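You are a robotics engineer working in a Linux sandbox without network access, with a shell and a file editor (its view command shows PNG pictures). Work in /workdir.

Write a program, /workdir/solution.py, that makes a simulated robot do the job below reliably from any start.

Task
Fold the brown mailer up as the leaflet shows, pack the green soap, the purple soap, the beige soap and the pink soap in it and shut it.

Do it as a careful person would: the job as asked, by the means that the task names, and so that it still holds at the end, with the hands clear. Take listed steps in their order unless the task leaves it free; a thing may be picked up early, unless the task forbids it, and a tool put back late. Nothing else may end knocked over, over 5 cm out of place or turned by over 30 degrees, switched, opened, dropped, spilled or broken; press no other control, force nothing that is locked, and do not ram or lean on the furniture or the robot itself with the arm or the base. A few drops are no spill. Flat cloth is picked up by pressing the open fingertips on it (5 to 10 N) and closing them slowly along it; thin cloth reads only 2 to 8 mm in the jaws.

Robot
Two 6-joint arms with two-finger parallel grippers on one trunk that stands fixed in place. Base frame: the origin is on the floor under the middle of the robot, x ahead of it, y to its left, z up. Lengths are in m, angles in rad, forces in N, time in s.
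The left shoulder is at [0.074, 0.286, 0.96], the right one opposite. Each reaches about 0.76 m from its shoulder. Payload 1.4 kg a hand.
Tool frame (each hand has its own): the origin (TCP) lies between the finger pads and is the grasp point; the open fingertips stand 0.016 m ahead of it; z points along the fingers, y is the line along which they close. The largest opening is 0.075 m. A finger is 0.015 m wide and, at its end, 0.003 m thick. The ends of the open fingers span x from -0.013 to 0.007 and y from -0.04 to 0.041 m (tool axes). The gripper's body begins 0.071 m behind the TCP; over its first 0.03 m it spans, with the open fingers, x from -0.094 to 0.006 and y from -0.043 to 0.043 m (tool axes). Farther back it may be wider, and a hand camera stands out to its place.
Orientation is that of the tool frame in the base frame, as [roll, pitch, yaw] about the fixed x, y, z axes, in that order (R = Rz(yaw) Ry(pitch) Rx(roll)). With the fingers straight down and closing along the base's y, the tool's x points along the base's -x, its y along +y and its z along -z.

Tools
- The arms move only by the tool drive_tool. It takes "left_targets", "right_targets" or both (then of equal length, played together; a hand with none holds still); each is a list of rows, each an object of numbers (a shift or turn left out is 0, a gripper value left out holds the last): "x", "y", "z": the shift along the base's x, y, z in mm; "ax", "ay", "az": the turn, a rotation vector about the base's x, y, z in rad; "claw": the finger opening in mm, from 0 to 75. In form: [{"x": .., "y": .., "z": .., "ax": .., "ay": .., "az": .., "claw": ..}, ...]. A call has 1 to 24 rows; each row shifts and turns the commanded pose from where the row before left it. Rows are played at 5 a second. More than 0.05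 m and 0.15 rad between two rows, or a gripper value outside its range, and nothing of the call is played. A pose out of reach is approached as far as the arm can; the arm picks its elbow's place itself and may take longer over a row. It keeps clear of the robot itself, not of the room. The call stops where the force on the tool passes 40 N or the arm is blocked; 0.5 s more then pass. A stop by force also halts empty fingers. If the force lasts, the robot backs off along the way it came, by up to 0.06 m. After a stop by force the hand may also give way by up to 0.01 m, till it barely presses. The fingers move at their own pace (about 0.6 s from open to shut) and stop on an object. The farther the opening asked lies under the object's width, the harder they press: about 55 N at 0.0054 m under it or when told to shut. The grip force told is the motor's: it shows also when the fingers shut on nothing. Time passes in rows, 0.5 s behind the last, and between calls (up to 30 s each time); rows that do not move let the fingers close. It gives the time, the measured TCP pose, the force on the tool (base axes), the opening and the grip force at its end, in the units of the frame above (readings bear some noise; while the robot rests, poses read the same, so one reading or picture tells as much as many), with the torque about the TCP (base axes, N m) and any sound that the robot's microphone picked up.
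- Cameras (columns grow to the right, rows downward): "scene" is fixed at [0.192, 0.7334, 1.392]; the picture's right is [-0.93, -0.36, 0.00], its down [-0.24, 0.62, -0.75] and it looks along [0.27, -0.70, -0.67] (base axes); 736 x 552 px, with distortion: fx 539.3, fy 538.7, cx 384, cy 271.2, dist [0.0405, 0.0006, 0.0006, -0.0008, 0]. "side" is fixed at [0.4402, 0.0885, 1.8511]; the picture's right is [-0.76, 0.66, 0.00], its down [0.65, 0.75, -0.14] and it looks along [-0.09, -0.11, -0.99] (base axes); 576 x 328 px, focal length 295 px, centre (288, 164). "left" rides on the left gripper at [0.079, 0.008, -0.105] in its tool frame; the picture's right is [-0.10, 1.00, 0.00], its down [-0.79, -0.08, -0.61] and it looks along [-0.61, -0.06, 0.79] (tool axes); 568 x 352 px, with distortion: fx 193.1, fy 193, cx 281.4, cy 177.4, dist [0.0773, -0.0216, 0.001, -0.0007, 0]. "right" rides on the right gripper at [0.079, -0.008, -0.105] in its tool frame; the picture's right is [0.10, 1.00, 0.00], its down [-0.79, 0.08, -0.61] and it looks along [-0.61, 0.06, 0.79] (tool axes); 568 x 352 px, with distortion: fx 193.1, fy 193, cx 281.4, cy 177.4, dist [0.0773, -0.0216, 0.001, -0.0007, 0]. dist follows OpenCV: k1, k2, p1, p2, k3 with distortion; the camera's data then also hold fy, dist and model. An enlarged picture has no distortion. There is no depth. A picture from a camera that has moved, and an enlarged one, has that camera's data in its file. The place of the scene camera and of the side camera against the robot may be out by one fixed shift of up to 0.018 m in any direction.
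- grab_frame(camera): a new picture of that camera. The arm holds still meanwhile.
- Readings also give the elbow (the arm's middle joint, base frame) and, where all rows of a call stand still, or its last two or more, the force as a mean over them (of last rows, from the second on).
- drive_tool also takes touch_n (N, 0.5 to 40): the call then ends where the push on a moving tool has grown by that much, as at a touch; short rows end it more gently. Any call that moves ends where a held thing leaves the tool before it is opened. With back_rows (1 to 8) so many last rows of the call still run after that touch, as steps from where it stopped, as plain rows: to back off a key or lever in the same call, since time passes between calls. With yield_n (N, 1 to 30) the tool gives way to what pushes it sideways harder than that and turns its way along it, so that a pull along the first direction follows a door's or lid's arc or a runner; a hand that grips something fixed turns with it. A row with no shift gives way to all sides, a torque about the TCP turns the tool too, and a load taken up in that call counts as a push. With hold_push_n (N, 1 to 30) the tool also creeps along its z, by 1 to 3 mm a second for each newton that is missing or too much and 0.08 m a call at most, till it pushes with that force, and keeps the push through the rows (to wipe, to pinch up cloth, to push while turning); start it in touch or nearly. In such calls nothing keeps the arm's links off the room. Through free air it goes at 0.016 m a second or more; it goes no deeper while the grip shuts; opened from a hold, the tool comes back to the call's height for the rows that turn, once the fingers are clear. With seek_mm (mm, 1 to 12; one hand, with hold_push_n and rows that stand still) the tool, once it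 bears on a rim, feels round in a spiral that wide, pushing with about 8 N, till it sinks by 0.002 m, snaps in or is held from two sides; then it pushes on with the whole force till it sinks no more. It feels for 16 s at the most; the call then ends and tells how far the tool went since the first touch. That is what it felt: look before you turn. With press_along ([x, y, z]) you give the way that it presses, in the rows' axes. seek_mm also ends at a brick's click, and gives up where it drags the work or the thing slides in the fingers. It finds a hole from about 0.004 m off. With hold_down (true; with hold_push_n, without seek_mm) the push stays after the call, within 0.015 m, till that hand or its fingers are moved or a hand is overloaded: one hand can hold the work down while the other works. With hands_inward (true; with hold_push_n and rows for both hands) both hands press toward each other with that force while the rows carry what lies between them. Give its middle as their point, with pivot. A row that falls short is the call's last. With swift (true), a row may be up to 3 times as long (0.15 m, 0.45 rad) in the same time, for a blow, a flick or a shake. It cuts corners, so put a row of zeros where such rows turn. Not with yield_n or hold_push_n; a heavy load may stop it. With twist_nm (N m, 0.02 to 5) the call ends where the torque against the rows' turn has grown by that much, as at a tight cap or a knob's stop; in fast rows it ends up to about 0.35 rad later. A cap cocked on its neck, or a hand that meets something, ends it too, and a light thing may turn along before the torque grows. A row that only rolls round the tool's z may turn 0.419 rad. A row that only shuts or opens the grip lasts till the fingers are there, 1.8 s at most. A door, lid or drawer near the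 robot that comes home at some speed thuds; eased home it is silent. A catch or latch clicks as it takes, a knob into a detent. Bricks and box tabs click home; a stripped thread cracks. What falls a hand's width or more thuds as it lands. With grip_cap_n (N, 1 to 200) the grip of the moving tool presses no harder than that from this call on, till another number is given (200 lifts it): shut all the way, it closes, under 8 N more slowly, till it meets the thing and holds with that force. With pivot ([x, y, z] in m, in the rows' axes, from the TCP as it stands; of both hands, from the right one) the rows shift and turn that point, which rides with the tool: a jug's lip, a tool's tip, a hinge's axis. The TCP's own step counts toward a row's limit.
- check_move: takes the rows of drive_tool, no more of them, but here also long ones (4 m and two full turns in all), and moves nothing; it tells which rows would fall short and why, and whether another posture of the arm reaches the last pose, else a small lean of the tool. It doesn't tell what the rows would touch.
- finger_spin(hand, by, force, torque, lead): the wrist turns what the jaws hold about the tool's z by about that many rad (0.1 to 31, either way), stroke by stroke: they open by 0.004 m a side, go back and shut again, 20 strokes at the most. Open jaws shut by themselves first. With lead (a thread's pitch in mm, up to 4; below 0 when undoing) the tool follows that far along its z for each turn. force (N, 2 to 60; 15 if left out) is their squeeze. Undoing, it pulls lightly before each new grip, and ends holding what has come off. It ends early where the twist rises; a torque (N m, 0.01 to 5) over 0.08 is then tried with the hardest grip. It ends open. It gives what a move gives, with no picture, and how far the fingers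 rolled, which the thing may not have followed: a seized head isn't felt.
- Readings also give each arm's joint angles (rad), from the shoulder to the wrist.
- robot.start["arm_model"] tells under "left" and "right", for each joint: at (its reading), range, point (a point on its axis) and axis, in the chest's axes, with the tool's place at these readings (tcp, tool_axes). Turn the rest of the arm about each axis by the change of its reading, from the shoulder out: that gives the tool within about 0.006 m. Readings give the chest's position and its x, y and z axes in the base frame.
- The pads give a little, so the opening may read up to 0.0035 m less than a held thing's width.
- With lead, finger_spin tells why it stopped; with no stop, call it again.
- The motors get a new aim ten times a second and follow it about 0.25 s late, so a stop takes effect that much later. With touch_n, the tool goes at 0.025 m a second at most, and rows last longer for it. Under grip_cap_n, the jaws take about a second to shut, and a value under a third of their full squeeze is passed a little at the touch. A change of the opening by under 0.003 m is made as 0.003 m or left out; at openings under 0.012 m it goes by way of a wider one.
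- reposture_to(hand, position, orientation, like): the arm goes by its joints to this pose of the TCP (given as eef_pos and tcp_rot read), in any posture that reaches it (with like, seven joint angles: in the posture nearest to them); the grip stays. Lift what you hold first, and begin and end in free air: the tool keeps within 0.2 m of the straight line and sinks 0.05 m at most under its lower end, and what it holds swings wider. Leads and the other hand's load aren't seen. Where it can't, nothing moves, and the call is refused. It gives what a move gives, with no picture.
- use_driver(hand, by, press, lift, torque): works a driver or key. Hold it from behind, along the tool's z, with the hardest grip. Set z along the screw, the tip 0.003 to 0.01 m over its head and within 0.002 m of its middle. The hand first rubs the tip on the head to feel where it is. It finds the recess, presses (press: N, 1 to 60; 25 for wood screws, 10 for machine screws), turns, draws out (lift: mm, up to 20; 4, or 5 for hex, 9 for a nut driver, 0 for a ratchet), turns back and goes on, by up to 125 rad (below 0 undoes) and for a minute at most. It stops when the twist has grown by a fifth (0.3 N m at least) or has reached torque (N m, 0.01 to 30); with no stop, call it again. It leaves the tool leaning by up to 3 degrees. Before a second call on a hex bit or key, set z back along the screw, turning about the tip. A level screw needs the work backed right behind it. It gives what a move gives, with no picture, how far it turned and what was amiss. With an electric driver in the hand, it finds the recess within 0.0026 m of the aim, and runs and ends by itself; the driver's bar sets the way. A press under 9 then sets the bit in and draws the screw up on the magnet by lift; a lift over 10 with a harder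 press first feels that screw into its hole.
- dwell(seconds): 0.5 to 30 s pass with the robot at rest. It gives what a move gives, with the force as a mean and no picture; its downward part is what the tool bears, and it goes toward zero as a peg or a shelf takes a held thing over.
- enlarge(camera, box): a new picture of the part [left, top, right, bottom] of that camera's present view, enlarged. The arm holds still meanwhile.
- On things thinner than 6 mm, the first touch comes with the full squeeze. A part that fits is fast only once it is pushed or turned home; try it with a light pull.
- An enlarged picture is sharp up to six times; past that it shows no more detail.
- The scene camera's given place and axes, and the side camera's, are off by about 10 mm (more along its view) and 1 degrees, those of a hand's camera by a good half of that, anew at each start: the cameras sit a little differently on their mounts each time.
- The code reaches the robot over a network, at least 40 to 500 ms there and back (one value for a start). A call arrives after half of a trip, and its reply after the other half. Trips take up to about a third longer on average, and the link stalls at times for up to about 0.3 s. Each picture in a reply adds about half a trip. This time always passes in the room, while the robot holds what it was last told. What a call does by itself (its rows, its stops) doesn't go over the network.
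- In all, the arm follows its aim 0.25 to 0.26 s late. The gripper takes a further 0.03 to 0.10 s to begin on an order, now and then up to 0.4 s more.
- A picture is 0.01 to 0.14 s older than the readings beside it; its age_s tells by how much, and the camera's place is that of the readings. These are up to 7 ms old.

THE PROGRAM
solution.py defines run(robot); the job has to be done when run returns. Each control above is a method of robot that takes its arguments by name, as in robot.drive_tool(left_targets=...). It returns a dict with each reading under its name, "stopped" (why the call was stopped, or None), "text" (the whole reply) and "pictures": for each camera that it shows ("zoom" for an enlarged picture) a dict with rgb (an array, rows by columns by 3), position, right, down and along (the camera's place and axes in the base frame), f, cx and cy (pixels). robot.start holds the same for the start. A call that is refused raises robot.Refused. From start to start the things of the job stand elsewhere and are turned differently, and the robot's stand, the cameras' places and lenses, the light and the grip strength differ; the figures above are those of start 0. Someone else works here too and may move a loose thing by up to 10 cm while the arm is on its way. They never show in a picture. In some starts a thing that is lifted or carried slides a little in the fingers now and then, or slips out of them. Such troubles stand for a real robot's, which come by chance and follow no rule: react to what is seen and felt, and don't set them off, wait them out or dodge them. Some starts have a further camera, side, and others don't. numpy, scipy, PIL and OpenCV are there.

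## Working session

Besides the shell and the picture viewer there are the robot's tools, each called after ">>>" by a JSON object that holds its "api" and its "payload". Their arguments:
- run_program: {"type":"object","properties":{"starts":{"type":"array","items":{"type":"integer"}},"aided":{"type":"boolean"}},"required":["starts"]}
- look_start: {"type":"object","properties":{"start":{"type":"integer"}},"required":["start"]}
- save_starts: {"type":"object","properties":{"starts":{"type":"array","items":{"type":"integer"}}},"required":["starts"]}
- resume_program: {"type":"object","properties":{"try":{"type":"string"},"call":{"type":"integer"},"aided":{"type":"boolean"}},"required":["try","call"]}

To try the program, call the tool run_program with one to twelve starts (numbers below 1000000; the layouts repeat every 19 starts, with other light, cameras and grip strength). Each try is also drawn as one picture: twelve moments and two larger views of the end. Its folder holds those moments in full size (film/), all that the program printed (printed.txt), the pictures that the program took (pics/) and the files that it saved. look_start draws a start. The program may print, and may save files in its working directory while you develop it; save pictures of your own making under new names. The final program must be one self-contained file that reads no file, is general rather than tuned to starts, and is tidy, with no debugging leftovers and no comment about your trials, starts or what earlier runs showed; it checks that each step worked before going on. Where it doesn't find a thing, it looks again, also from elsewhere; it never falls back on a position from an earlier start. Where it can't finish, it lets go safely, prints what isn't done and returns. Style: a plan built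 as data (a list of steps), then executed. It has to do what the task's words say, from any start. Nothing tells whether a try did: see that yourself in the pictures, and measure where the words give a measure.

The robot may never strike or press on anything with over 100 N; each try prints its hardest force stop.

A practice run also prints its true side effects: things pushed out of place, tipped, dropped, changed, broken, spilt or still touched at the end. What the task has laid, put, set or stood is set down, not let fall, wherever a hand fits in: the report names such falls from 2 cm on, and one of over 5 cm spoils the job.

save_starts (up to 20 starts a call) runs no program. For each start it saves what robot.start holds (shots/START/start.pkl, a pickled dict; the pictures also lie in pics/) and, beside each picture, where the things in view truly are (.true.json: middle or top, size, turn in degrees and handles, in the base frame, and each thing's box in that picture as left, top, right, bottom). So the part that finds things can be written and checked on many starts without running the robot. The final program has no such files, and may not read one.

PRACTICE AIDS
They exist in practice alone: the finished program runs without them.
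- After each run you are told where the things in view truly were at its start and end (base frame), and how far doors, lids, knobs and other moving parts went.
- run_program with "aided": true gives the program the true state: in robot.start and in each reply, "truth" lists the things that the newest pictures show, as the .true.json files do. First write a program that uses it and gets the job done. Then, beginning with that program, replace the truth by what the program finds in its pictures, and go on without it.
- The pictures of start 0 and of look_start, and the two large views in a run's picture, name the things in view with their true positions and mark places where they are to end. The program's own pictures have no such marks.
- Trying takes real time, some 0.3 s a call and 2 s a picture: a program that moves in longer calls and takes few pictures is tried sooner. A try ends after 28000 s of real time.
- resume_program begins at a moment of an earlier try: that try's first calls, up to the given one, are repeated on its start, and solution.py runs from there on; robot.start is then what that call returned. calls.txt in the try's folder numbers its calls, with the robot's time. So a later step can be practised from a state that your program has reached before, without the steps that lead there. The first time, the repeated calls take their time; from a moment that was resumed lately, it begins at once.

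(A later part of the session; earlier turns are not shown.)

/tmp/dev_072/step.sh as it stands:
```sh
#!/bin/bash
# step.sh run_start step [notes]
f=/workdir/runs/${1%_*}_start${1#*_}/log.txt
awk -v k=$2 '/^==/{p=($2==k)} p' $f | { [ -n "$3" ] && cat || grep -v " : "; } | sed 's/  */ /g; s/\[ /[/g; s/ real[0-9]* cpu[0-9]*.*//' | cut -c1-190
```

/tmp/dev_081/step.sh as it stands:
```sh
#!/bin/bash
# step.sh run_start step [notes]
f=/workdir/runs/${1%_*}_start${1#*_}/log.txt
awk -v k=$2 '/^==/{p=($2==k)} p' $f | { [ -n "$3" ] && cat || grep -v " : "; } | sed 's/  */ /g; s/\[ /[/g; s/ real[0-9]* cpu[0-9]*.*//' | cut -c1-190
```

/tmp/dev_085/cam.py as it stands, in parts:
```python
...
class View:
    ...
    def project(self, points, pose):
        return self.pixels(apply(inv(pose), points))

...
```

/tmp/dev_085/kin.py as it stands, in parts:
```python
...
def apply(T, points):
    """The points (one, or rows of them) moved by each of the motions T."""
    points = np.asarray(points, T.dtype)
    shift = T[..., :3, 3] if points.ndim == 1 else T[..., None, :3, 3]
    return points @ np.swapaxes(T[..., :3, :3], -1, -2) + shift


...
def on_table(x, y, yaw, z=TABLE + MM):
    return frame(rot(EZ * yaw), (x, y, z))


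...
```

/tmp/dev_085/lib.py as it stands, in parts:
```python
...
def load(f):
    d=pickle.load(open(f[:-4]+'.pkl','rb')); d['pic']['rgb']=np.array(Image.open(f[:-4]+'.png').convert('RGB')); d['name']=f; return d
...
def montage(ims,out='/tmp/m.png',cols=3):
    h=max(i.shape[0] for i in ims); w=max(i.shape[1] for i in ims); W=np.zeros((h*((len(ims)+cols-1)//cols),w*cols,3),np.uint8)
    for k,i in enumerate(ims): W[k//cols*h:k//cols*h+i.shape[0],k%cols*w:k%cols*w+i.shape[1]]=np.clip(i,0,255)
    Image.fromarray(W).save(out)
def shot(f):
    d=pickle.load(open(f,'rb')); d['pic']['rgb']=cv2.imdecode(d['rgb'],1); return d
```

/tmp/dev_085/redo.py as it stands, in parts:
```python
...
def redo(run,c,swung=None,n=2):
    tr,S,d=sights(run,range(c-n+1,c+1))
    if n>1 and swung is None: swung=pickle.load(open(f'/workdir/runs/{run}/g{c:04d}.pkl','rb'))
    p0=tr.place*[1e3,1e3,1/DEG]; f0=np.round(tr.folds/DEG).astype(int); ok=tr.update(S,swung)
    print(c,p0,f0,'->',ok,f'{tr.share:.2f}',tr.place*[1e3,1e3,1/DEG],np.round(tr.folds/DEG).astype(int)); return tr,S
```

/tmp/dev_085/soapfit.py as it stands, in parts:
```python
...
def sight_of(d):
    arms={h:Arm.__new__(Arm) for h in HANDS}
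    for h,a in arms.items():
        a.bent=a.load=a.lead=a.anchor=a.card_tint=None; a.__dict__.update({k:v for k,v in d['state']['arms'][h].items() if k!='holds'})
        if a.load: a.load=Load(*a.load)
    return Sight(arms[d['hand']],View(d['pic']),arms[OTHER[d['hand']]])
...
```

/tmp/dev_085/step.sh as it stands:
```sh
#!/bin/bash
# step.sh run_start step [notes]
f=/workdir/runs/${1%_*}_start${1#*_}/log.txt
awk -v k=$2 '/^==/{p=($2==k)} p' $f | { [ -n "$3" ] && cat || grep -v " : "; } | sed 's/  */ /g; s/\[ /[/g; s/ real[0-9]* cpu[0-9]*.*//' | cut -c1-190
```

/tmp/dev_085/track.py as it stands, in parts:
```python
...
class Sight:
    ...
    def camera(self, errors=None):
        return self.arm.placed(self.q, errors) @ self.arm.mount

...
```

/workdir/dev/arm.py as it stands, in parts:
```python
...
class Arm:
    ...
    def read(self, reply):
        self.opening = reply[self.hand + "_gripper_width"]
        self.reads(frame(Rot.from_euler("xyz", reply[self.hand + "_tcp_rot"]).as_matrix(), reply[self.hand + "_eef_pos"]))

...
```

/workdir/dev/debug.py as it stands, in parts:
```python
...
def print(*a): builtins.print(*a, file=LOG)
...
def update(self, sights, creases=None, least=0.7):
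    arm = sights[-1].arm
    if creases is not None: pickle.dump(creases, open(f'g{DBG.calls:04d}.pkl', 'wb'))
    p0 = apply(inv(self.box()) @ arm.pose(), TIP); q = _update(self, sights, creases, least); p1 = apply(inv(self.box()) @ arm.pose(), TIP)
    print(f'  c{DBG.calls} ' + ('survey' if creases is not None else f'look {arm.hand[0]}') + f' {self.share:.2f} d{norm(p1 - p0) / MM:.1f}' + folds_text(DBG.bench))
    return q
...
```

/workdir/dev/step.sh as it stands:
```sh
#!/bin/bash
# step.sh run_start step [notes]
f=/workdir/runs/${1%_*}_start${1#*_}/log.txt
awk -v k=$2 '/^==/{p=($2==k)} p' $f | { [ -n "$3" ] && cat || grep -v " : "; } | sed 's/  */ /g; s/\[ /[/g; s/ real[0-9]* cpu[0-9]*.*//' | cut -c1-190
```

>>> {"api": "resume_program", "payload": {"try": "085_start39", "call": 381, "aided": true}}

```text
start 39: the program ran to its end; ended at 996 s after 124 calls; force stops 0; side effects: none; picture: runs/087_start39/film.png
truly, at the start (base frame, m): brown mailer middle [0.437, 0.117, 0.741], turned -19.0 degrees; green soap middle [0.524, -0.123, 0.754], turned -177.0 degrees; brown mailer inside top [0.439, 0.121, 0.742], turned -19.0 degrees; purple soap middle [0.447, -0.133, 0.754], turned -174.0 degrees; beige soap middle [0.533, -0.194, 0.754], turned -171.0 degrees; pink soap middle [0.456, -0.204, 0.754], turned -168.0 degrees; brown mailer left outer wall middle [0.33, 0.155, 0.741], turned to -0.0 degrees (shut 90.0, open 0.0); brown mailer left wall top middle [0.303, 0.164, 0.741], turned to 0.0 degrees (shut 90.0, open 0.0); green soap tray middle [0.49, -0.163, 0.745], turned -173.0 degrees; brown mailer left inner wall middle [0.276, 0.174, 0.741], turned to 0.0 degrees (shut 90.0, open 0.0); brown mailer left front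 ear middle [0.308, 0.077, 0.741], turned to -0.0 degrees (shut 90.0, open 0.0); brown mailer left back ear middle [0.362, 0.23, 0.741], turned to 0.0 degrees (shut 90.0, open 0.0); brown mailer front wall middle [0.41, 0.04, 0.741], turned to 0.0 degrees (shut 90.0, open 0.0); brown mailer back wall middle [0.465, 0.195, 0.741], turned to -0.0 degrees (shut 90.0, open 0.0); brown mailer left lid wing middle [0.401, 0.305, 0.741], turned to 0.0 degrees (shut 90.0, open 0.0); brown mailer right front ear middle [0.513, 0.005, 0.741], turned to -0.0 degrees (shut 90.0, open 0.0)
truly, at the end (base frame, m): brown mailer middle [0.465, 0.064, 0.741], turned -93.0 degrees; green soap middle [0.524, -0.123, 0.754], turned -177.0 degrees; brown mailer inside top [0.469, 0.064, 0.742], turned -93.0 degrees; purple soap middle [0.447, -0.133, 0.754], turned -174.0 degrees; beige soap middle [0.533, -0.194, 0.754], turned -171.0 degrees; pink soap middle [0.456, -0.204, 0.754], turned -168.0 degrees; brown mailer left inner wall middle [0.473, 0.206, 0.805], turned to -0.0 degrees (shut 90.0, open 0.0); brown mailer right lid wing middle [0.596, -0.04, 0.815], turned to 0.1 degrees (shut 90.0, open 0.0); brown mailer right inner wall middle [0.457, -0.076, 0.806], turned to 0.4 degrees (shut 90.0, open 0.0); brown mailer left wall top middle [0.472, 0.187, 0.783], turned to -0.0 degrees (shut 90.0, open 0.0); brown mailer right back ear middle [0.518, -0.025, 0.776], turned to 85.4 degrees (shut 90.0, open 0.0); brown mailer right wall top middle [0.458, -0.058, 0.784], turned to 1.0 degrees (shut 90.0, open 0.0); brown mailer left back ear middle [0.527, 0.146, 0.776], turned to 87.8 degrees (shut 90.0, open 0.0); brown mailer left outer wall middle [0.471, 0.168, 0.761],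 turned to 49.0 degrees (shut 90.0, open 0.0); brown mailer right outer wall middle [0.459, -0.04, 0.761], turned to 49.8 degrees (shut 90.0, open 0.0); brown mailer left front ear middle [0.435, 0.15, 0.768], turned to 89.4 degrees (shut 90.0, open 0.0)
truly, parts that move: brown mailer left outer wall turns from 90 (shut) to 0 (open) degrees: -0 at the start, -0 to 88.5 on the way, 49 at the end; brown mailer left wall top turns from 90 (shut) to 0 (open) degrees: 0 at the start, 0 to 0 on the way, -0 at the end; brown mailer left inner wall turns from 90 (shut) to 0 (open) degrees: 0 at the start, 0 to 0 on the way, -0 at the end; brown mailer left front ear turns from 90 (shut) to 0 (open) degrees: -0 at the start, -17.7 to 150.9 on the way, 89.4 at the end; brown mailer left back ear turns from 90 (shut) to 0 (open) degrees: 0 at the start, 0 to 148.2 on the way, 87.8 at the end; brown mailer front wall turns from 90 (shut) to 0 (open) degrees: 0 at the start, 0 to 143.9 on the way, 84.1 at the end; brown mailer back wall turns from 90 (shut) to 0 (open) degrees: -0 at the start, -0 to 87.9 on the way, 38.7 at the end; brown mailer left lid wing turns from 90 (shut) to 0 (open) degrees: 0 at the start, 0 to 0.2 on the way, 0.2 at the end
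OK t995 real514  8cb 9cb
```

>>> {"api": "run_program", "payload": {"starts": [26,41], "aided": true}}

```text
start 26: the program ran to its end; ended at 35 s after 26 calls; force stops 0; side effects: none; picture: runs/088_start26/film.png
truly, at the start (base frame, m): brown mailer middle [0.286, 0.258, 0.741], turned -103.0 degrees; green soap middle [0.457, -0.007, 0.754], turned 168.0 degrees; brown mailer inside top [0.289, 0.257, 0.742], turned -103.0 degrees; purple soap middle [0.38, 0.003, 0.754], turned 171.0 degrees; beige soap middle [0.448, -0.079, 0.754], turned 174.0 degrees; pink soap middle [0.371, -0.069, 0.754], turned 177.0 degrees; brown mailer left back ear middle [0.389, 0.346, 0.741], turned to 0.0 degrees (shut 90.0, open 0.0); brown mailer left outer wall middle [0.311, 0.369, 0.741], turned to -0.0 degrees (shut 90.0, open 0.0); brown mailer left wall top middle [0.317, 0.397, 0.741], turned to 0.0 degrees (shut 90.0, open 0.0); brown mailer back wall middle [0.366, 0.24, 0.741], turned to -0.0 degrees (shut 90.0, open 0.0); brown mailer left inner wall middle [0.324, 0.425, 0.741], turned to 0.0 degrees (shut 90.0, open 0.0); brown mailer left lid wing middle [0.468, 0.315, 0.741], turned to 0.0 degrees (shut 90.0, open 0.0); brown mailer lid middle [0.445, 0.222, 0.741], turned to -0.0 degrees (shut 90.0, open 0.0); brown mailer left front ear middle [0.231, 0.382, 0.741], turned to -0.0 degrees (shut 90.0, open 0.0); brown mailer front wall middle [0.205, 0.277, 0.741], turned to 0.0 degrees (shut 90.0, open 0.0); brown mailer right back ear middle [0.34, 0.134, 0.741], turned to 0.0 degrees (shut 90.0, open 0.0)
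truly, at the end (base frame, m): brown mailer middle [0.286, 0.258, 0.741], turned -103.0 degrees; green soap middle [0.457, -0.007, 0.754], turned 168.0 degrees; brown mailer inside top [0.289, 0.257, 0.742], turned -103.0 degrees; purple soap middle [0.38, 0.003, 0.754], turned 171.0 degrees; beige soap middle [0.448, -0.079, 0.754], turned 174.0 degrees; pink soap middle [0.371, -0.069, 0.754], turned 177.0 degrees; brown mailer lid middle [0.445, 0.222, 0.741], turned to -0.0 degrees (shut 90.0, open 0.0); brown mailer tuck flap middle [0.521, 0.204, 0.741], turned to -0.0 degrees (shut 90.0, open 0.0); brown mailer right lid wing middle [0.425, 0.127, 0.741], turned to 0.0 degrees (shut 90.0, open 0.0); brown mailer back wall middle [0.366, 0.24, 0.741], turned to -0.0 degrees (shut 90.0, open 0.0); brown mailer left lid wing middle [0.468, 0.315, 0.741], turned to 0.0 degrees (shut 90.0, open 0.0); mailer leaflet middle [0.677, 0.203, 0.873], turned -91.0 degrees; brown mailer right back ear middle [0.34, 0.134, 0.741], turned to 0.0 degrees (shut 90.0, open 0.0); brown mailer left back ear middle [0.389, 0.346, 0.741], turned to 0.0 degrees (shut 90.0, open 0.0); green soap tray middle [0.414, -0.038, 0.745], turned 173.0 degrees; brown mailer right outer wall middle [0.26, 0.147, 0.741], turned to -0.0 degrees (shut 90.0, open 0.0)
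truly, parts that move: brown mailer left back ear turns from 90 (shut) to 0 (open) degrees: 0 at the start, 0 to 0 on the way, 0 at the end; brown mailer left outer wall turns from 90 (shut) to 0 (open) degrees: -0 at the start, -0 to -0 on the way, -0 at the end; brown mailer left wall top turns from 90 (shut) to 0 (open) degrees: 0 at the start, 0 to 0 on the way, 0 at the end; brown mailer back wall turns from 90 (shut) to 0 (open) degrees: -0 at the start, -0 to -0 on the way, -0 at the end; brown mailer left inner wall turns from 90 (shut) to 0 (open) degrees: 0 at the start, 0 to 0 on the way, 0 at the end; brown mailer left lid wing turns from 90 (shut) to 0 (open) degrees: 0 at the start, 0 to 0 on the way, 0 at the end; brown mailer lid turns from 90 (shut) to 0 (open) degrees: -0 at the start, -0 to -0 on the way, -0 at the end; brown mailer left front ear turns from 90 (shut) to 0 (open) degrees: -0 at the start, -0 to -0 on the way, -0 at the end
OK t34 real34  0

start 41: the program ran to its end; ended at 44 s after 29 calls; force stops 0; side effects: none; picture: runs/088_start41/film.png
truly, at the start (base frame, m): brown mailer middle [0.464, 0.264, 0.741], turned -112.0 degrees; green soap middle [0.506, -0.086, 0.754], turned 122.0 degrees; brown mailer inside top [0.468, 0.262, 0.742], turned -112.0 degrees; purple soap middle [0.46, -0.022, 0.754], turned 125.0 degrees; beige soap middle [0.448, -0.128, 0.754], turned 128.0 degrees; pink soap middle [0.402, -0.065, 0.754], turned 131.0 degrees; brown mailer right front ear middle [0.349, 0.192, 0.741], turned to -0.0 degrees (shut 90.0, open 0.0); brown mailer right inner wall middle [0.401, 0.104, 0.741], turned to 0.0 degrees (shut 90.0, open 0.0); brown mailer right wall top middle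 [0.412, 0.131, 0.741], turned to 0.0 degrees (shut 90.0, open 0.0); brown mailer right outer wall middle [0.422, 0.158, 0.741], turned to -0.0 degrees (shut 90.0, open 0.0); brown mailer front wall middle [0.388, 0.294, 0.741], turned to 0.0 degrees (shut 90.0, open 0.0); brown mailer right back ear middle [0.499, 0.133, 0.741], turned to 0.0 degrees (shut 90.0, open 0.0); brown mailer back wall middle [0.541, 0.233, 0.741], turned to -0.0 degrees (shut 90.0, open 0.0); green soap tray middle [0.454, -0.075, 0.745], turned 126.0 degrees; brown mailer left front ear middle [0.429, 0.394, 0.741], turned to -0.0 degrees (shut 90.0, open 0.0); brown mailer right lid wing middle [0.582, 0.113, 0.741], turned to 0.0 degrees (shut 90.0, open 0.0)
truly, at the end (base frame, m): brown mailer middle [0.464, 0.264, 0.741], turned -112.0 degrees; green soap middle [0.506, -0.086, 0.754], turned 122.0 degrees; brown mailer inside top [0.468, 0.262, 0.742], turned -112.0 degrees; purple soap middle [0.46, -0.022, 0.754], turned 125.0 degrees; beige soap middle [0.448, -0.128, 0.754], turned 128.0 degrees; pink soap middle [0.402, -0.065, 0.754], turned 131.0 degrees; brown mailer right outer wall middle [0.422, 0.158, 0.741], turned to -0.0 degrees (shut 90.0, open 0.0); brown mailer right back ear middle [0.499, 0.133, 0.741], turned to 0.0 degrees (shut 90.0, open 0.0); brown mailer right wall top middle [0.412, 0.131, 0.741], turned to 0.0 degrees (shut 90.0, open 0.0); brown mailer back wall middle [0.541, 0.233, 0.741], turned to -0.0 degrees (shut 90.0, open 0.0); brown mailer right front ear middle [0.349, 0.192, 0.741], turned to -0.0 degrees (shut 90.0, open 0.0); brown mailer right inner wall middle [0.401, 0.104, 0.741], turned to 0.0 degrees (shut 90.0, open 0.0); brown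 mailer front wall middle [0.388, 0.294, 0.741], turned to 0.0 degrees (shut 90.0, open 0.0); green soap tray middle [0.454, -0.075, 0.745], turned 126.0 degrees; brown mailer right lid wing middle [0.582, 0.113, 0.741], turned to 0.0 degrees (shut 90.0, open 0.0); brown mailer lid middle [0.616, 0.203, 0.741], turned to -0.0 degrees (shut 90.0, open 0.0)
truly, parts that move: brown mailer right front ear turns from 90 (shut) to 0 (open) degrees: -0 at the start, -0 to -0 on the way, -0 at the end; brown mailer right inner wall turns from 90 (shut) to 0 (open) degrees: 0 at the start, 0 to 0 on the way, 0 at the end; brown mailer right wall top turns from 90 (shut) to 0 (open) degrees: 0 at the start, 0 to 0 on the way, 0 at the end; brown mailer right outer wall turns from 90 (shut) to 0 (open) degrees: -0 at the start, -0 to -0 on the way, -0 at the end; brown mailer front wall turns from 90 (shut) to 0 (open) degrees: 0 at the start, 0 to 0 on the way, 0 at the end; brown mailer right back ear turns from 90 (shut) to 0 (open) degrees: 0 at the start, 0 to 0 on the way, 0 at the end; brown mailer back wall turns from 90 (shut) to 0 (open) degrees: -0 at the start, -0 to -0 on the way, -0 at the end; brown mailer left front ear turns from 90 (shut) to 0 (open) degrees: -0 at the start, -0 to -0 on the way, -0 at the end
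OK t43 real41  0
```

```bash
cd /workdir; dev/step.sh 086_33 8 1 | head -64;  dev/step.sh 086_33 8 | tail -12; dev/step.sh 086_33 9; dev/step.sh 087_39 8; dev/step.sh 087_39 9; cat runs/088_start41/log.txt
```

```text
== 8 s0 c410 t0
 c410 carry at[328 134 -43] l s3.0 z[-1 1 -10] x[-10 0 1] 
 c413 look l 0.78 d0.8 fw=84(83) bw=38(38) rbe=85(84) rfe=83(49) lbe=86(85) lfe=84(85) M(329,138,0,-43,0)
 c422 . carried miss[2.2 0.2 -0.5] tip[0.5 19. 28.1] w2.0 g51 F[0 2 -4] M(391,197,0,-73,0)
 c430 survey 0.89 d0.1
 c430 bend at[391 194 -73] r s1.5 z[0 9 -5] x[-9 -2 -3] | hold l s3.0 z[0 1 -10] x[-10 0 0]
 c433 look l 0.91 d0.9
 c440 look r 0.56 d0.3
 c451 . set miss[-3.9 -7.2 -11.5] tip[135.3 -53.8 3.8] w0.0 g38 F[2 -5 6] row=0(10) M(393,194,3,-73,2)
 c452 : miss[6. -9.5 -17.8] lead[0. 0. 0.]
 c453 : miss[10. -9.7 -24.4] lead[-3.6 5.7 0. ]
 c454 : miss[13.8 -5.6 -31. ] lead[-9.6 11.5 0. ]
 c455 : miss[20.5 -6.8 -37.8] lead[-16.6 14.5 0. ]
 c465 survey 0.87 d7.3 M(396,202,0,-73,0)
== 8 s1 c465 t839
 c465 bend at[396 198 -73] r s0.5 z[-3 7 -7] x[8 6 3] | hold l s2.9 z[3 1 -9] x[-10 0 -3]
 c468 look l 0.86 d1.3
 c476 look r 0.97 d5.8 row=1(1) M(392,201,0,-73,0)
 c486 . set miss[-3.7 -5. -8.9] tip[134.3 -55.1 3.5] w0.0 g40 F[-1 0 -1] row=1(11) M(397,199,2,-73,1)
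 c487 : miss[2.7 -11.3 -15.9] lead[0. 0. 0.]
 c488 : miss[4. -10.5 -19.6] lead[-1.6 6.8 0. ]
 c489 : miss[6.1 -6.5 -24.7] lead[-4. 13.1 0. ]
 c490 : miss[10.3 -5.7 -30.7] lead[-7.7 17. 0. ]
 c491 : miss[-15.2 3.6 -18.4] lead[-13.9 20.4 0. ]
 c492 . bent holder[9.7 1.5 -0. ] tip[94.7 -27.1 23.1] w0.0 g40 F[-2 2 0] rfe=83(81) row=51(-1) M(404,208,1,-71,0)
 c494 : miss[-14.9 16.2 0.6] lead[-4.7 18.3 0. ]
 c495 : miss[-6.6 10.2 7.5] lead[4.2 8.6 -0.4]
 c496 : miss[1.4 2.4 -0.2] lead[8.1 2.5 -4.9]
 c497 : miss[8.3 0.8 -4.7] lead[7.3 1. -4.8]
 c507 survey 0.89 d21.6 rfe=83(65) row=1(0) M(407,207,0,-71,0)
== 8 s2 c507 t917
 c507 bend at[407 203 -71] r s0.9 z[0 9 -5] x[-9 -2 -3] | hold l s2.7 z[-2 1 -10] x[-10 0 2]
 c511 look l 0.79 d1.7
 c519 look r 0.53 d0.6 M(406,203,1,-71,1)
 c530 . set miss[-3.8 -6.6 -11.7] tip[134.9 -53.8 3.1] w0.0 g37 F[0 0 1] row=1(17)
 c531 : miss[3.5 -7.5 -14. ] lead[0. 0. 0.]
 c532 : miss[7.4 -10.4 -19.5] lead[-2.1 4.5 0. ]
 c533 : miss[11.1 -5.8 -24.4] lead[-6.6 10.8 0. ]
 c534 : miss[14.1 -3.4 -30.7] lead[-13.2 14.2 0. ]
 c535 : miss[-7.4 -1.3 -17.8] lead[-16.2 14.5 0. ]
 c536 . bent holder[5. 7.7 -0. ] tip[88.5 -34.6 25.6] w0.0 g38 F[-4 3 -1] fw=83(80) rbe=86(92) rfe=83(100) row=51(92) M(415,219,0,-67,0)
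 c538 : miss[-9.7 3.2 -13.8] lead[-11.8 15.2 0. ]
 c539 : miss[-10.2 12.2 -1.9] lead[-6. 13.3 0. ]
 c540 : miss[0.5 7.7 3.2] lead[0.2 6. 0. ]
 c541 : miss[3.9 4.4 -0.2] lead[-0.1 1.3 -1.9]
 c550 survey 0.88 d15.8 rbe=86(85) rfe=83(79) row=50(50) M(414,216,0,-68,0)
 c468 look l 0.86 d1.3
 c476 look r 0.97 d5.8 row=1(1) M(392,201,0,-73,0)
 c486 . set miss[-3.7 -5. -8.9] tip[134.3 -55.1 3.5] w0.0 g40 F[-1 0 -1] row=1(11) M(397,199,2,-73,1)
 c492 . bent holder[9.7 1.5 -0. ] tip[94.7 -27.1 23.1] w0.0 g40 F[-2 2 0] rfe=83(81) row=51(-1) M(404,208,1,-71,0)
 c507 survey 0.89 d21.6 rfe=83(65) row=1(0) M(407,207,0,-71,0)
== 8 s2 c507 t917
 c507 bend at[407 203 -71] r s0.9 z[0 9 -5] x[-9 -2 -3] | hold l s2.7 z[-2 1 -10] x[-10 0 2]
 c511 look l 0.79 d1.7
 c519 look r 0.53 d0.6 M(406,203,1,-71,1)
 c530 . set miss[-3.8 -6.6 -11.7] tip[134.9 -53.8 3.1] w0.0 g37 F[0 0 1] row=1(17)
 c536 . bent holder[5. 7.7 -0. ] tip[88.5 -34.6 25.6] w0.0 g38 F[-4 3 -1] fw=83(80) rbe=86(92) rfe=83(100) row=51(92) M(415,219,0,-67,0)
 c550 survey 0.88 d15.8 rbe=86(85) rfe=83(79) row=50(50) M(414,216,0,-68,0)
== 9 s3 c550 t995
 c550 carry at[415 212 -68] l s3.0 z[0 2 -10] x[-10 0 0] 
 c554 look l 0.75 d0.9
 c562 . carried miss[-0.8 -0.5 -3.6] tip[52.2 -115.9 24.9] w2.0 g50 F[1 -1 -4] row=50(46) M(394,134,0,-108,0)
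 c570 survey 0.89 d1.8 row=47(46)
 c570 bend at[392 129 -108] l s2.5 z[3 8 -5] x[9 -4 0] | hold r s3.0 z[-1 2 -10] x[10 0 -1]
 c572 look r 0.94 d1.8
 c579 look l 0.83 d3.0 M(394,131,0,-108,0)
 c590 . set miss[0.4 0. -1. ] tip[-129.6 -47.5 13.4] w0.0 g40 F[-2 -5 3] low=0(25) M(397,134,2,-109,1)
 c596 . bent holder[1.8 3.9 -0. ] tip[-95.1 -42.4 37.5] w0.0 g39 F[1 -2 1] lbe=87(90) lfe=85(90) low=51(90)
 c610 survey 0.89 d5.2 fw=79 bw=41 lfe=85(85) low=51(50) M(399,131,0,-110,0)
== 8 s0 c381 t0
 c381 carry at[347 112 -102] r s3.0 z[-1 1 -10] x[10 0 -1] 
 c384 look r 0.85 d1.9 fw=87(86) bw=43 rbe=87(85) rfe=84(87) lbe=89(88) lfe=88(90) M(354,113,0,-102,0)
 c393 . carried miss[2.4 -1.4 -1.9] tip[51.9 16.7 26.5] w2.0 g51 F[0 -2 2] bw=43(38) M(395,132,0,-72,0)
 c401 survey 0.88 d2.6 bw=38
 c401 bend at[388 131 -72] r s2.0 z[-3 8 -5] x[-9 -4 0] | hold l s3.0 z[0 1 -10] x[-10 0 0]
 c404 look l 0.72 d0.7
 c411 look r 0.70 d0.3
 c421 . set miss[-2.5 -2.9 -6.7] tip[131.5 -50.1 8.1] w0.0 g39 F[0 0 0] row=0(18)
 c427 . bent holder[1. -3. -0.] tip[95.7 -35.6 49.2] w0.0 g40 F[-5 6 -4] rbe=87(90) rfe=85(90) row=51(90) M(399,134,0,-70,0)
 c441 survey 0.89 d6.7 rbe=87(86) rfe=86(87) row=51(50)
== 9 s1 c441 t866
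 c441 carry at[391 133 -70] l s3.0 z[0 1 -10] x[-10 0 0] 
 c445 look l 0.72 d0.9
 c453 . carried miss[-0.3 -3.6 -1.3] tip[31.6 -10.6 27.3] w2.0 g51 F[0 1 -6] M(458,70,1,-90,0)
 c461 survey 0.89 d1.4
 c461 bend at[451 68 -90] l s1.4 z[6 6 -5] x[-8 5 -3] | hold r s3.0 z[-1 1 -10] x[10 0 -1]
 c464 look r 0.84 d1.8
 c473 look l 0.64 d0.4
 c484 . set miss[-5.1 4.2 -6.7] tip[-134. -53.9 3.1] w0.0 g39 F[-1 0 -2] low=0(13)
 c490 . bent holder[3.9 -1.1 -0. ] tip[-89.7 -29.4 43.2] w0.0 g39 F[5 7 -6] low=51(88) M(465,63,0,-94,0)
 c505 survey 0.88 d8.9 bw=43 low=49(49)
== 0 s0 c0 t0 real0 cpu1 finding the mailer
  c20 look l 0.98 d22.0 M(464,264,0,-112,0)
  c23 look r 0.96 d22.6
== 1 s1 c29 end
```

```bash
cd /workdir; export OMP_NUM_THREADS=1; dev/step.sh 085_33 6; dev/step.sh 085_33 7; cat dev/hist.py; python3 dev/hist.py 085 33 "right front ear" 300 420; for s in 25 34 37 30 42 47 48 32 39; do dev/step.sh 085_$s 6 | grep -o "rfe=[0-9()]*" | tr '\n' ' '; echo -n " | "; dev/step.sh 085_$s 7 | grep -o "[lr]fe=[0-9()]*" | tr '\n' ' '; echo; done
```

```text
== 6 s11 c323 t592
 c323 bend at[337 127 -43] r s2.7 z[-8 3 -5] x[-4 -9 0] | hold l s1.8 z[-2 1 -10] x[-10 0 2]
 c326 look l 0.77 d1.2
 c333 look r 0.90 d1.4
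 c339 . set miss[-2.8 -1.6 -2. ] tip[118.6 -79.7 29.6] w0.0 g38 F[0 2 0]
 c351 . bent holder[-0.2 -0.1 -0. ] tip[63.3 -34.4 30.4] w0.0 g38 F[-2 3 -2] rfe=84(142)
 c364 survey 0.89 d1.4 rfe=83(67)
== 7 s12 c364 t660
 c364 bend at[338 128 -43] l s1.0 z[0 -6 -8] x[-7 6 -4] | hold r s1.1 z[-6 1 -8] x[8 1 -6]
 c367 look r 0.94 d2.3
 c376 look l 0.78 d13.5 rfe=81(28) M(328,140,0,-43,0)
 c383 . set miss[-1.7 -1. 0.3] tip[-121.8 -79.3 37.1] w0.0 g39 F[1 1 1]
 c395 . bent holder[0.1 -1.5 0. ] tip[-60.7 -35.1 35.8] w0.0 g39 F[1 0 3] bw=42(38) lfe=84(143)
 c410 survey 0.89 d1.9 bw=38 rfe=83(49) lfe=84(85)
# hist.py run start crease [c0 c1]: true angle at pictures, with the estimate held just before
import sys,os; sys.path.insert(0,'/workdir/dev'); os.environ.setdefault('MODS','kin cam blank')
from lib import *
run,name=sys.argv[1],sys.argv[3]; c0,c1=map(int,sys.argv[4:6]) if len(sys.argv)>4 else (0,9999)
for s in sys.argv[2].split(','):
    o=f'S{s}:'; last=None
    for f in sorted(glob.glob(f'/workdir/runs/{run}_start{s}/c*.pkl')):
        c=int(f.split('/')[-1][1:5])
        if not c0<=c<=c1: continue
        d=pickle.load(open(f,'rb')); t=[x['now'] for x in d['truth'] or [] if x['name']=='brown mailer '+name.replace('wing','lid wing')]
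        if not t: continue
        e=d['state']['tracker']['state'][37+BLANK.index[name]]/DEG
        if last is None or abs(t[0]-last[1])>1.5 or abs(e-last[0])>1.5: o+=f' c{c}:{e:.0f}({t[0]:.0f})'; last=e,t[0]
    print(o)
S33: c302:0(-1) c351:84(142) c363:84(67) c376:83(28) c383:81(28) c395:83(28) c409:83(49)
rfe=84(146)  | rfe=84(87) lfe= lfe=84(146) lfe=85(87) 
rfe=84(151) rfe=87(90)  | lfe= lfe=84(144) lfe=84(85) 
rfe=84(147) rfe=84(88)  | lfe=84(154) lfe=87(93) 
rfe=0(0) rfe=84(145) rfe=84(86)  | lfe=0(1) lfe=84(145) lfe=86(86) 
rfe=84(145) rfe=86(86)  | lfe=84(143) lfe=84(83) 
rfe=84(148) rfe=87(89)  | lfe=84(145) lfe=86(86) 
rfe=84(143)  | rfe=84(86) lfe=84(150) lfe=86(89) 
rfe=84(148)  | rfe=84(89) lfe=84(147) lfe=87(88) 
rfe=84(146)  | rfe=84(87) lfe=84(150) lfe=88(90) 
```

```bash
cd /workdir; export OMP_NUM_THREADS=1; cat > /tmp/t5.py <<'E'
import sys; a=sys.argv[1:]; sys.argv=['x','beige']; sys.path.insert(0,'/workdir/dev')
from soapfit import *
ims=[]
for run,c in zip(a[::2],a[1::2]):
    d=shot(glob.glob(f'/workdir/runs/{run}/c{int(c):04d}_*.pkl')[0]); s=sight_of(d)
    st=d['state']['tracker']['state']; p=apply(on_table(*st[34:37]),np.array([[0,-0.02,0.02]])); u,v=s.view.project(p,s.camera())[0]
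    im=np.array(d['pic']['rgb']); u=int(np.clip(u,120,448)); v=int(np.clip(v,80,272))
    im=cv2.resize(im[v-80:v+80,u-120:u+120],None,fx=2.2,fy=2.2,interpolation=cv2.INTER_CUBIC); cv2.putText(im,f'{run[9:]} {c}',(4,14),0,0.5,(255,255,0)); ims.append(im)
montage(ims,cols=3)
E
python3 /tmp/t5.py 085_start33 363 085_start33 364 085_start33 409 085_start33 410 085_start39 380 085_start39 381
```

```text
(no output)
```

View /tmp/m.png

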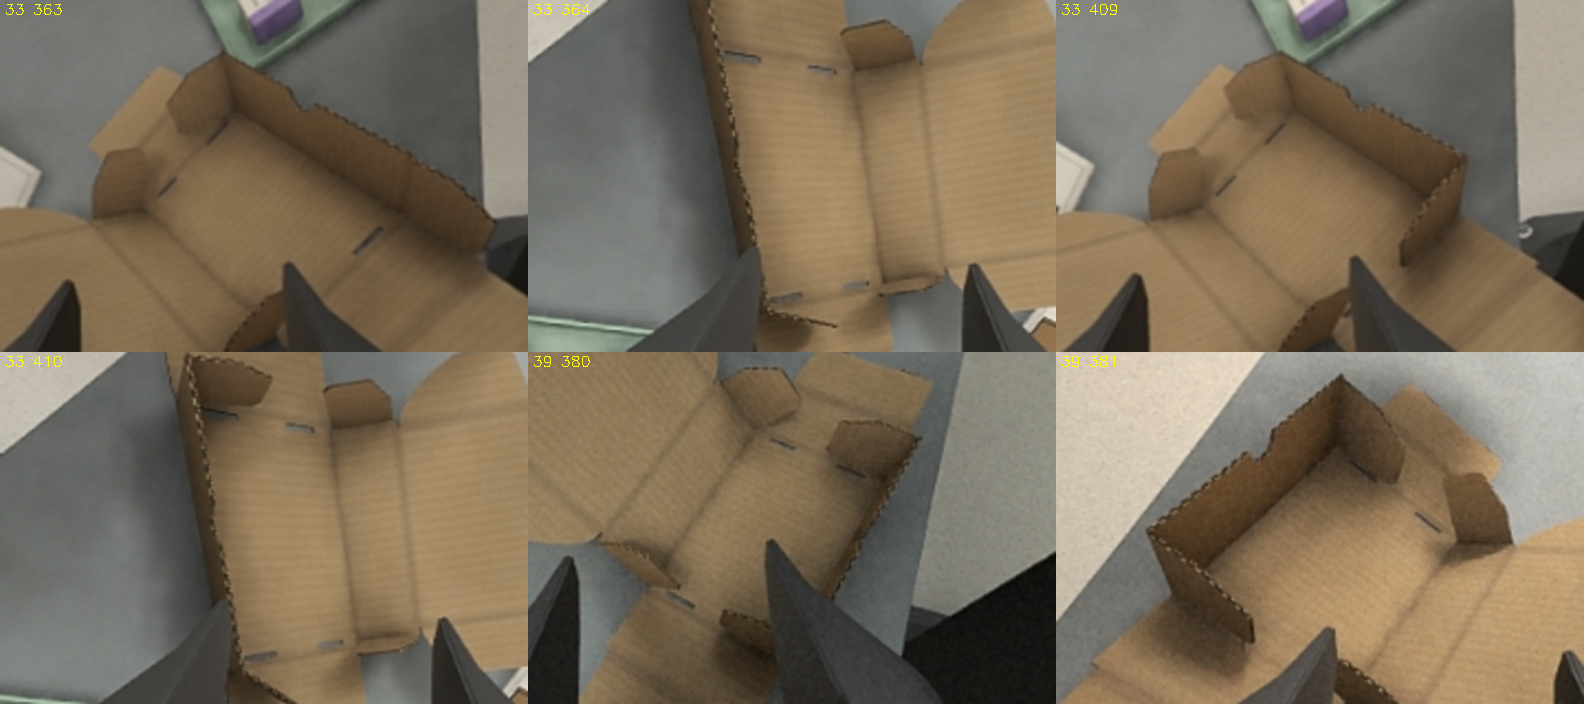

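```bash
cd /workdir; export OMP_NUM_THREADS=1 OPENBLAS_NUM_THREADS=1; cat dev/cam.py | sed -n 1,60p; cat > /tmp/t6.py <<'E'
exec(open('/workdir/dev/redo.py').read())
import io,contextlib,re
out=[]
for run in sys.argv[2:]:
    k=0
    for l in open(f'/workdir/runs/{run}/log.txt'):
        if l.startswith('=='): k=int(l.split()[1])
        m=re.match(r'\s+c(\d+) survey (\S+)',l)
        if m and 5<=k<=9 and float(m[2])>0.8:
            c=int(m[1])
            try:
                with contextlib.redirect_stdout(io.StringIO()): tr,S=redo(run,c)
            except Exception as e: print(run,c,e); continue
            t={}
            for cc in (c-1,c): t.update({x['name'][13:]:x['now'] for x in pickle.load(open(glob.glob(f'/workdir/runs/{run}/c{cc:04d}_*.pkl')[0],'rb'))['truth'] or [] if 'now' in x})
            out.append(dict(run=run,c=c,k=k,state=tr.state,truth=t,S=[(s.view.rgb.astype(np.uint8),s.hidden>0.1,s.camera(),{a:b for a,b in s.view.__dict__.items() if a!='rgb'}) for s in S]))
pickle.dump(out,open(sys.argv[1],'wb')); print(len(out))
E
(python3 /tmp/t6.py /tmp/ears1.pkl 085_start{33,25,34,37,30} 086_start33 & python3 /tmp/t6.py /tmp/ears2.pkl 085_start{42,47,48,32,39} ; wait)
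```

```text
# ---------------------------------------------------------------- pictures

class View:
    """A picture with its lens and the pose (camera to base) that came with it."""

    def __init__(self, picture):
        self.rgb = np.asarray(picture["rgb"])[..., :3].astype(np.float32)
        self.size = np.array(self.rgb.shape[1::-1])
        self.focal = np.array([picture["f"], picture.get("fy", picture["f"])])
        self.centre = np.array([picture["cx"], picture["cy"]])
        self.dist = np.asarray(picture.get("dist", np.zeros(5)), float)
        turn = Rot.from_matrix(np.column_stack([picture[k] for k in ("right", "down", "along")])).as_matrix()
        self.pose = frame(turn, picture["position"])

    def pixels(self, p):
        """Pixels of points given in the camera's axes; those that it can't see land far outside."""
        k1, k2, p1, p2, k3 = self.dist
        depth = np.maximum(p[..., 2], 1e-4)
        x, y = p[..., 0] / depth, p[..., 1] / depth
        r2 = np.minimum(x * x + y * y, 3.2)
        gain = 1 + r2 * (k1 + r2 * (k2 + r2 * k3))
        u = x * gain + 2 * p1 * x * y + p2 * (r2 + 2 * x * x)
        v = y * gain + 2 * p2 * x * y + p1 * (r2 + 2 * y * y)
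        return np.clip(np.stack([u, v], -1), -20, 20) * self.focal + self.centre

    def project(self, points, pose):
        return self.pixels(apply(inv(pose), points))

    def on_level(self, uv, z, pose):
        """Where the rays through these pixels meet the level plane at height z."""
        K = np.array([[self.focal[0], 0, self.centre[0]], [0, self.focal[1], self.centre[1]], [0, 0, 1]])
        xy = cv2.undistortPoints(np.asarray(uv, float).reshape(-1, 1, 2), K, self.dist)[:, 0]
        ways = np.column_stack([xy, np.ones(len(xy))]) @ pose[:3, :3].T
        return pose[:3, 3] + ways * ((z - pose[2, 3]) / np.minimum(ways[:, 2:], -1e-6))

    def holds(self, uv, border=2):
        return np.all((uv >= border) & (uv <= self.size - 1 - border), -1)


def sample(image, uv):
    uv = np.atleast_2d(uv).astype(np.float32)
    grid = uv if uv.ndim == 3 else uv[None]
    out = cv2.remap(image, grid[..., 0], grid[..., 1], cv2.INTER_LINEAR, borderMode=cv2.BORDER_REPLICATE)
    return out if uv.ndim == 3 else out[0]


def nudge(T, d):
    """T shifted by d[:3] and turned by d[3:] in its own axes."""
    return T @ frame(rot(d[3:6]), d[:3])


def peak(score, steps):
    """For each row of score, the place of its highest value between the steps, and that value."""
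    i = np.clip(score.argmax(1), 1, score.shape[1] - 2)
    a, b, c = (np.take_along_axis(score, (i + k)[:, None], 1)[:, 0] for k in (-1, 0, 1))
    part = np.clip(0.5 * (a - c) / np.minimum(a - 2 * b + c, -1e-9), -1, 1)
    return steps[i] + part * (steps[1] - steps[0]), b
38
41
```

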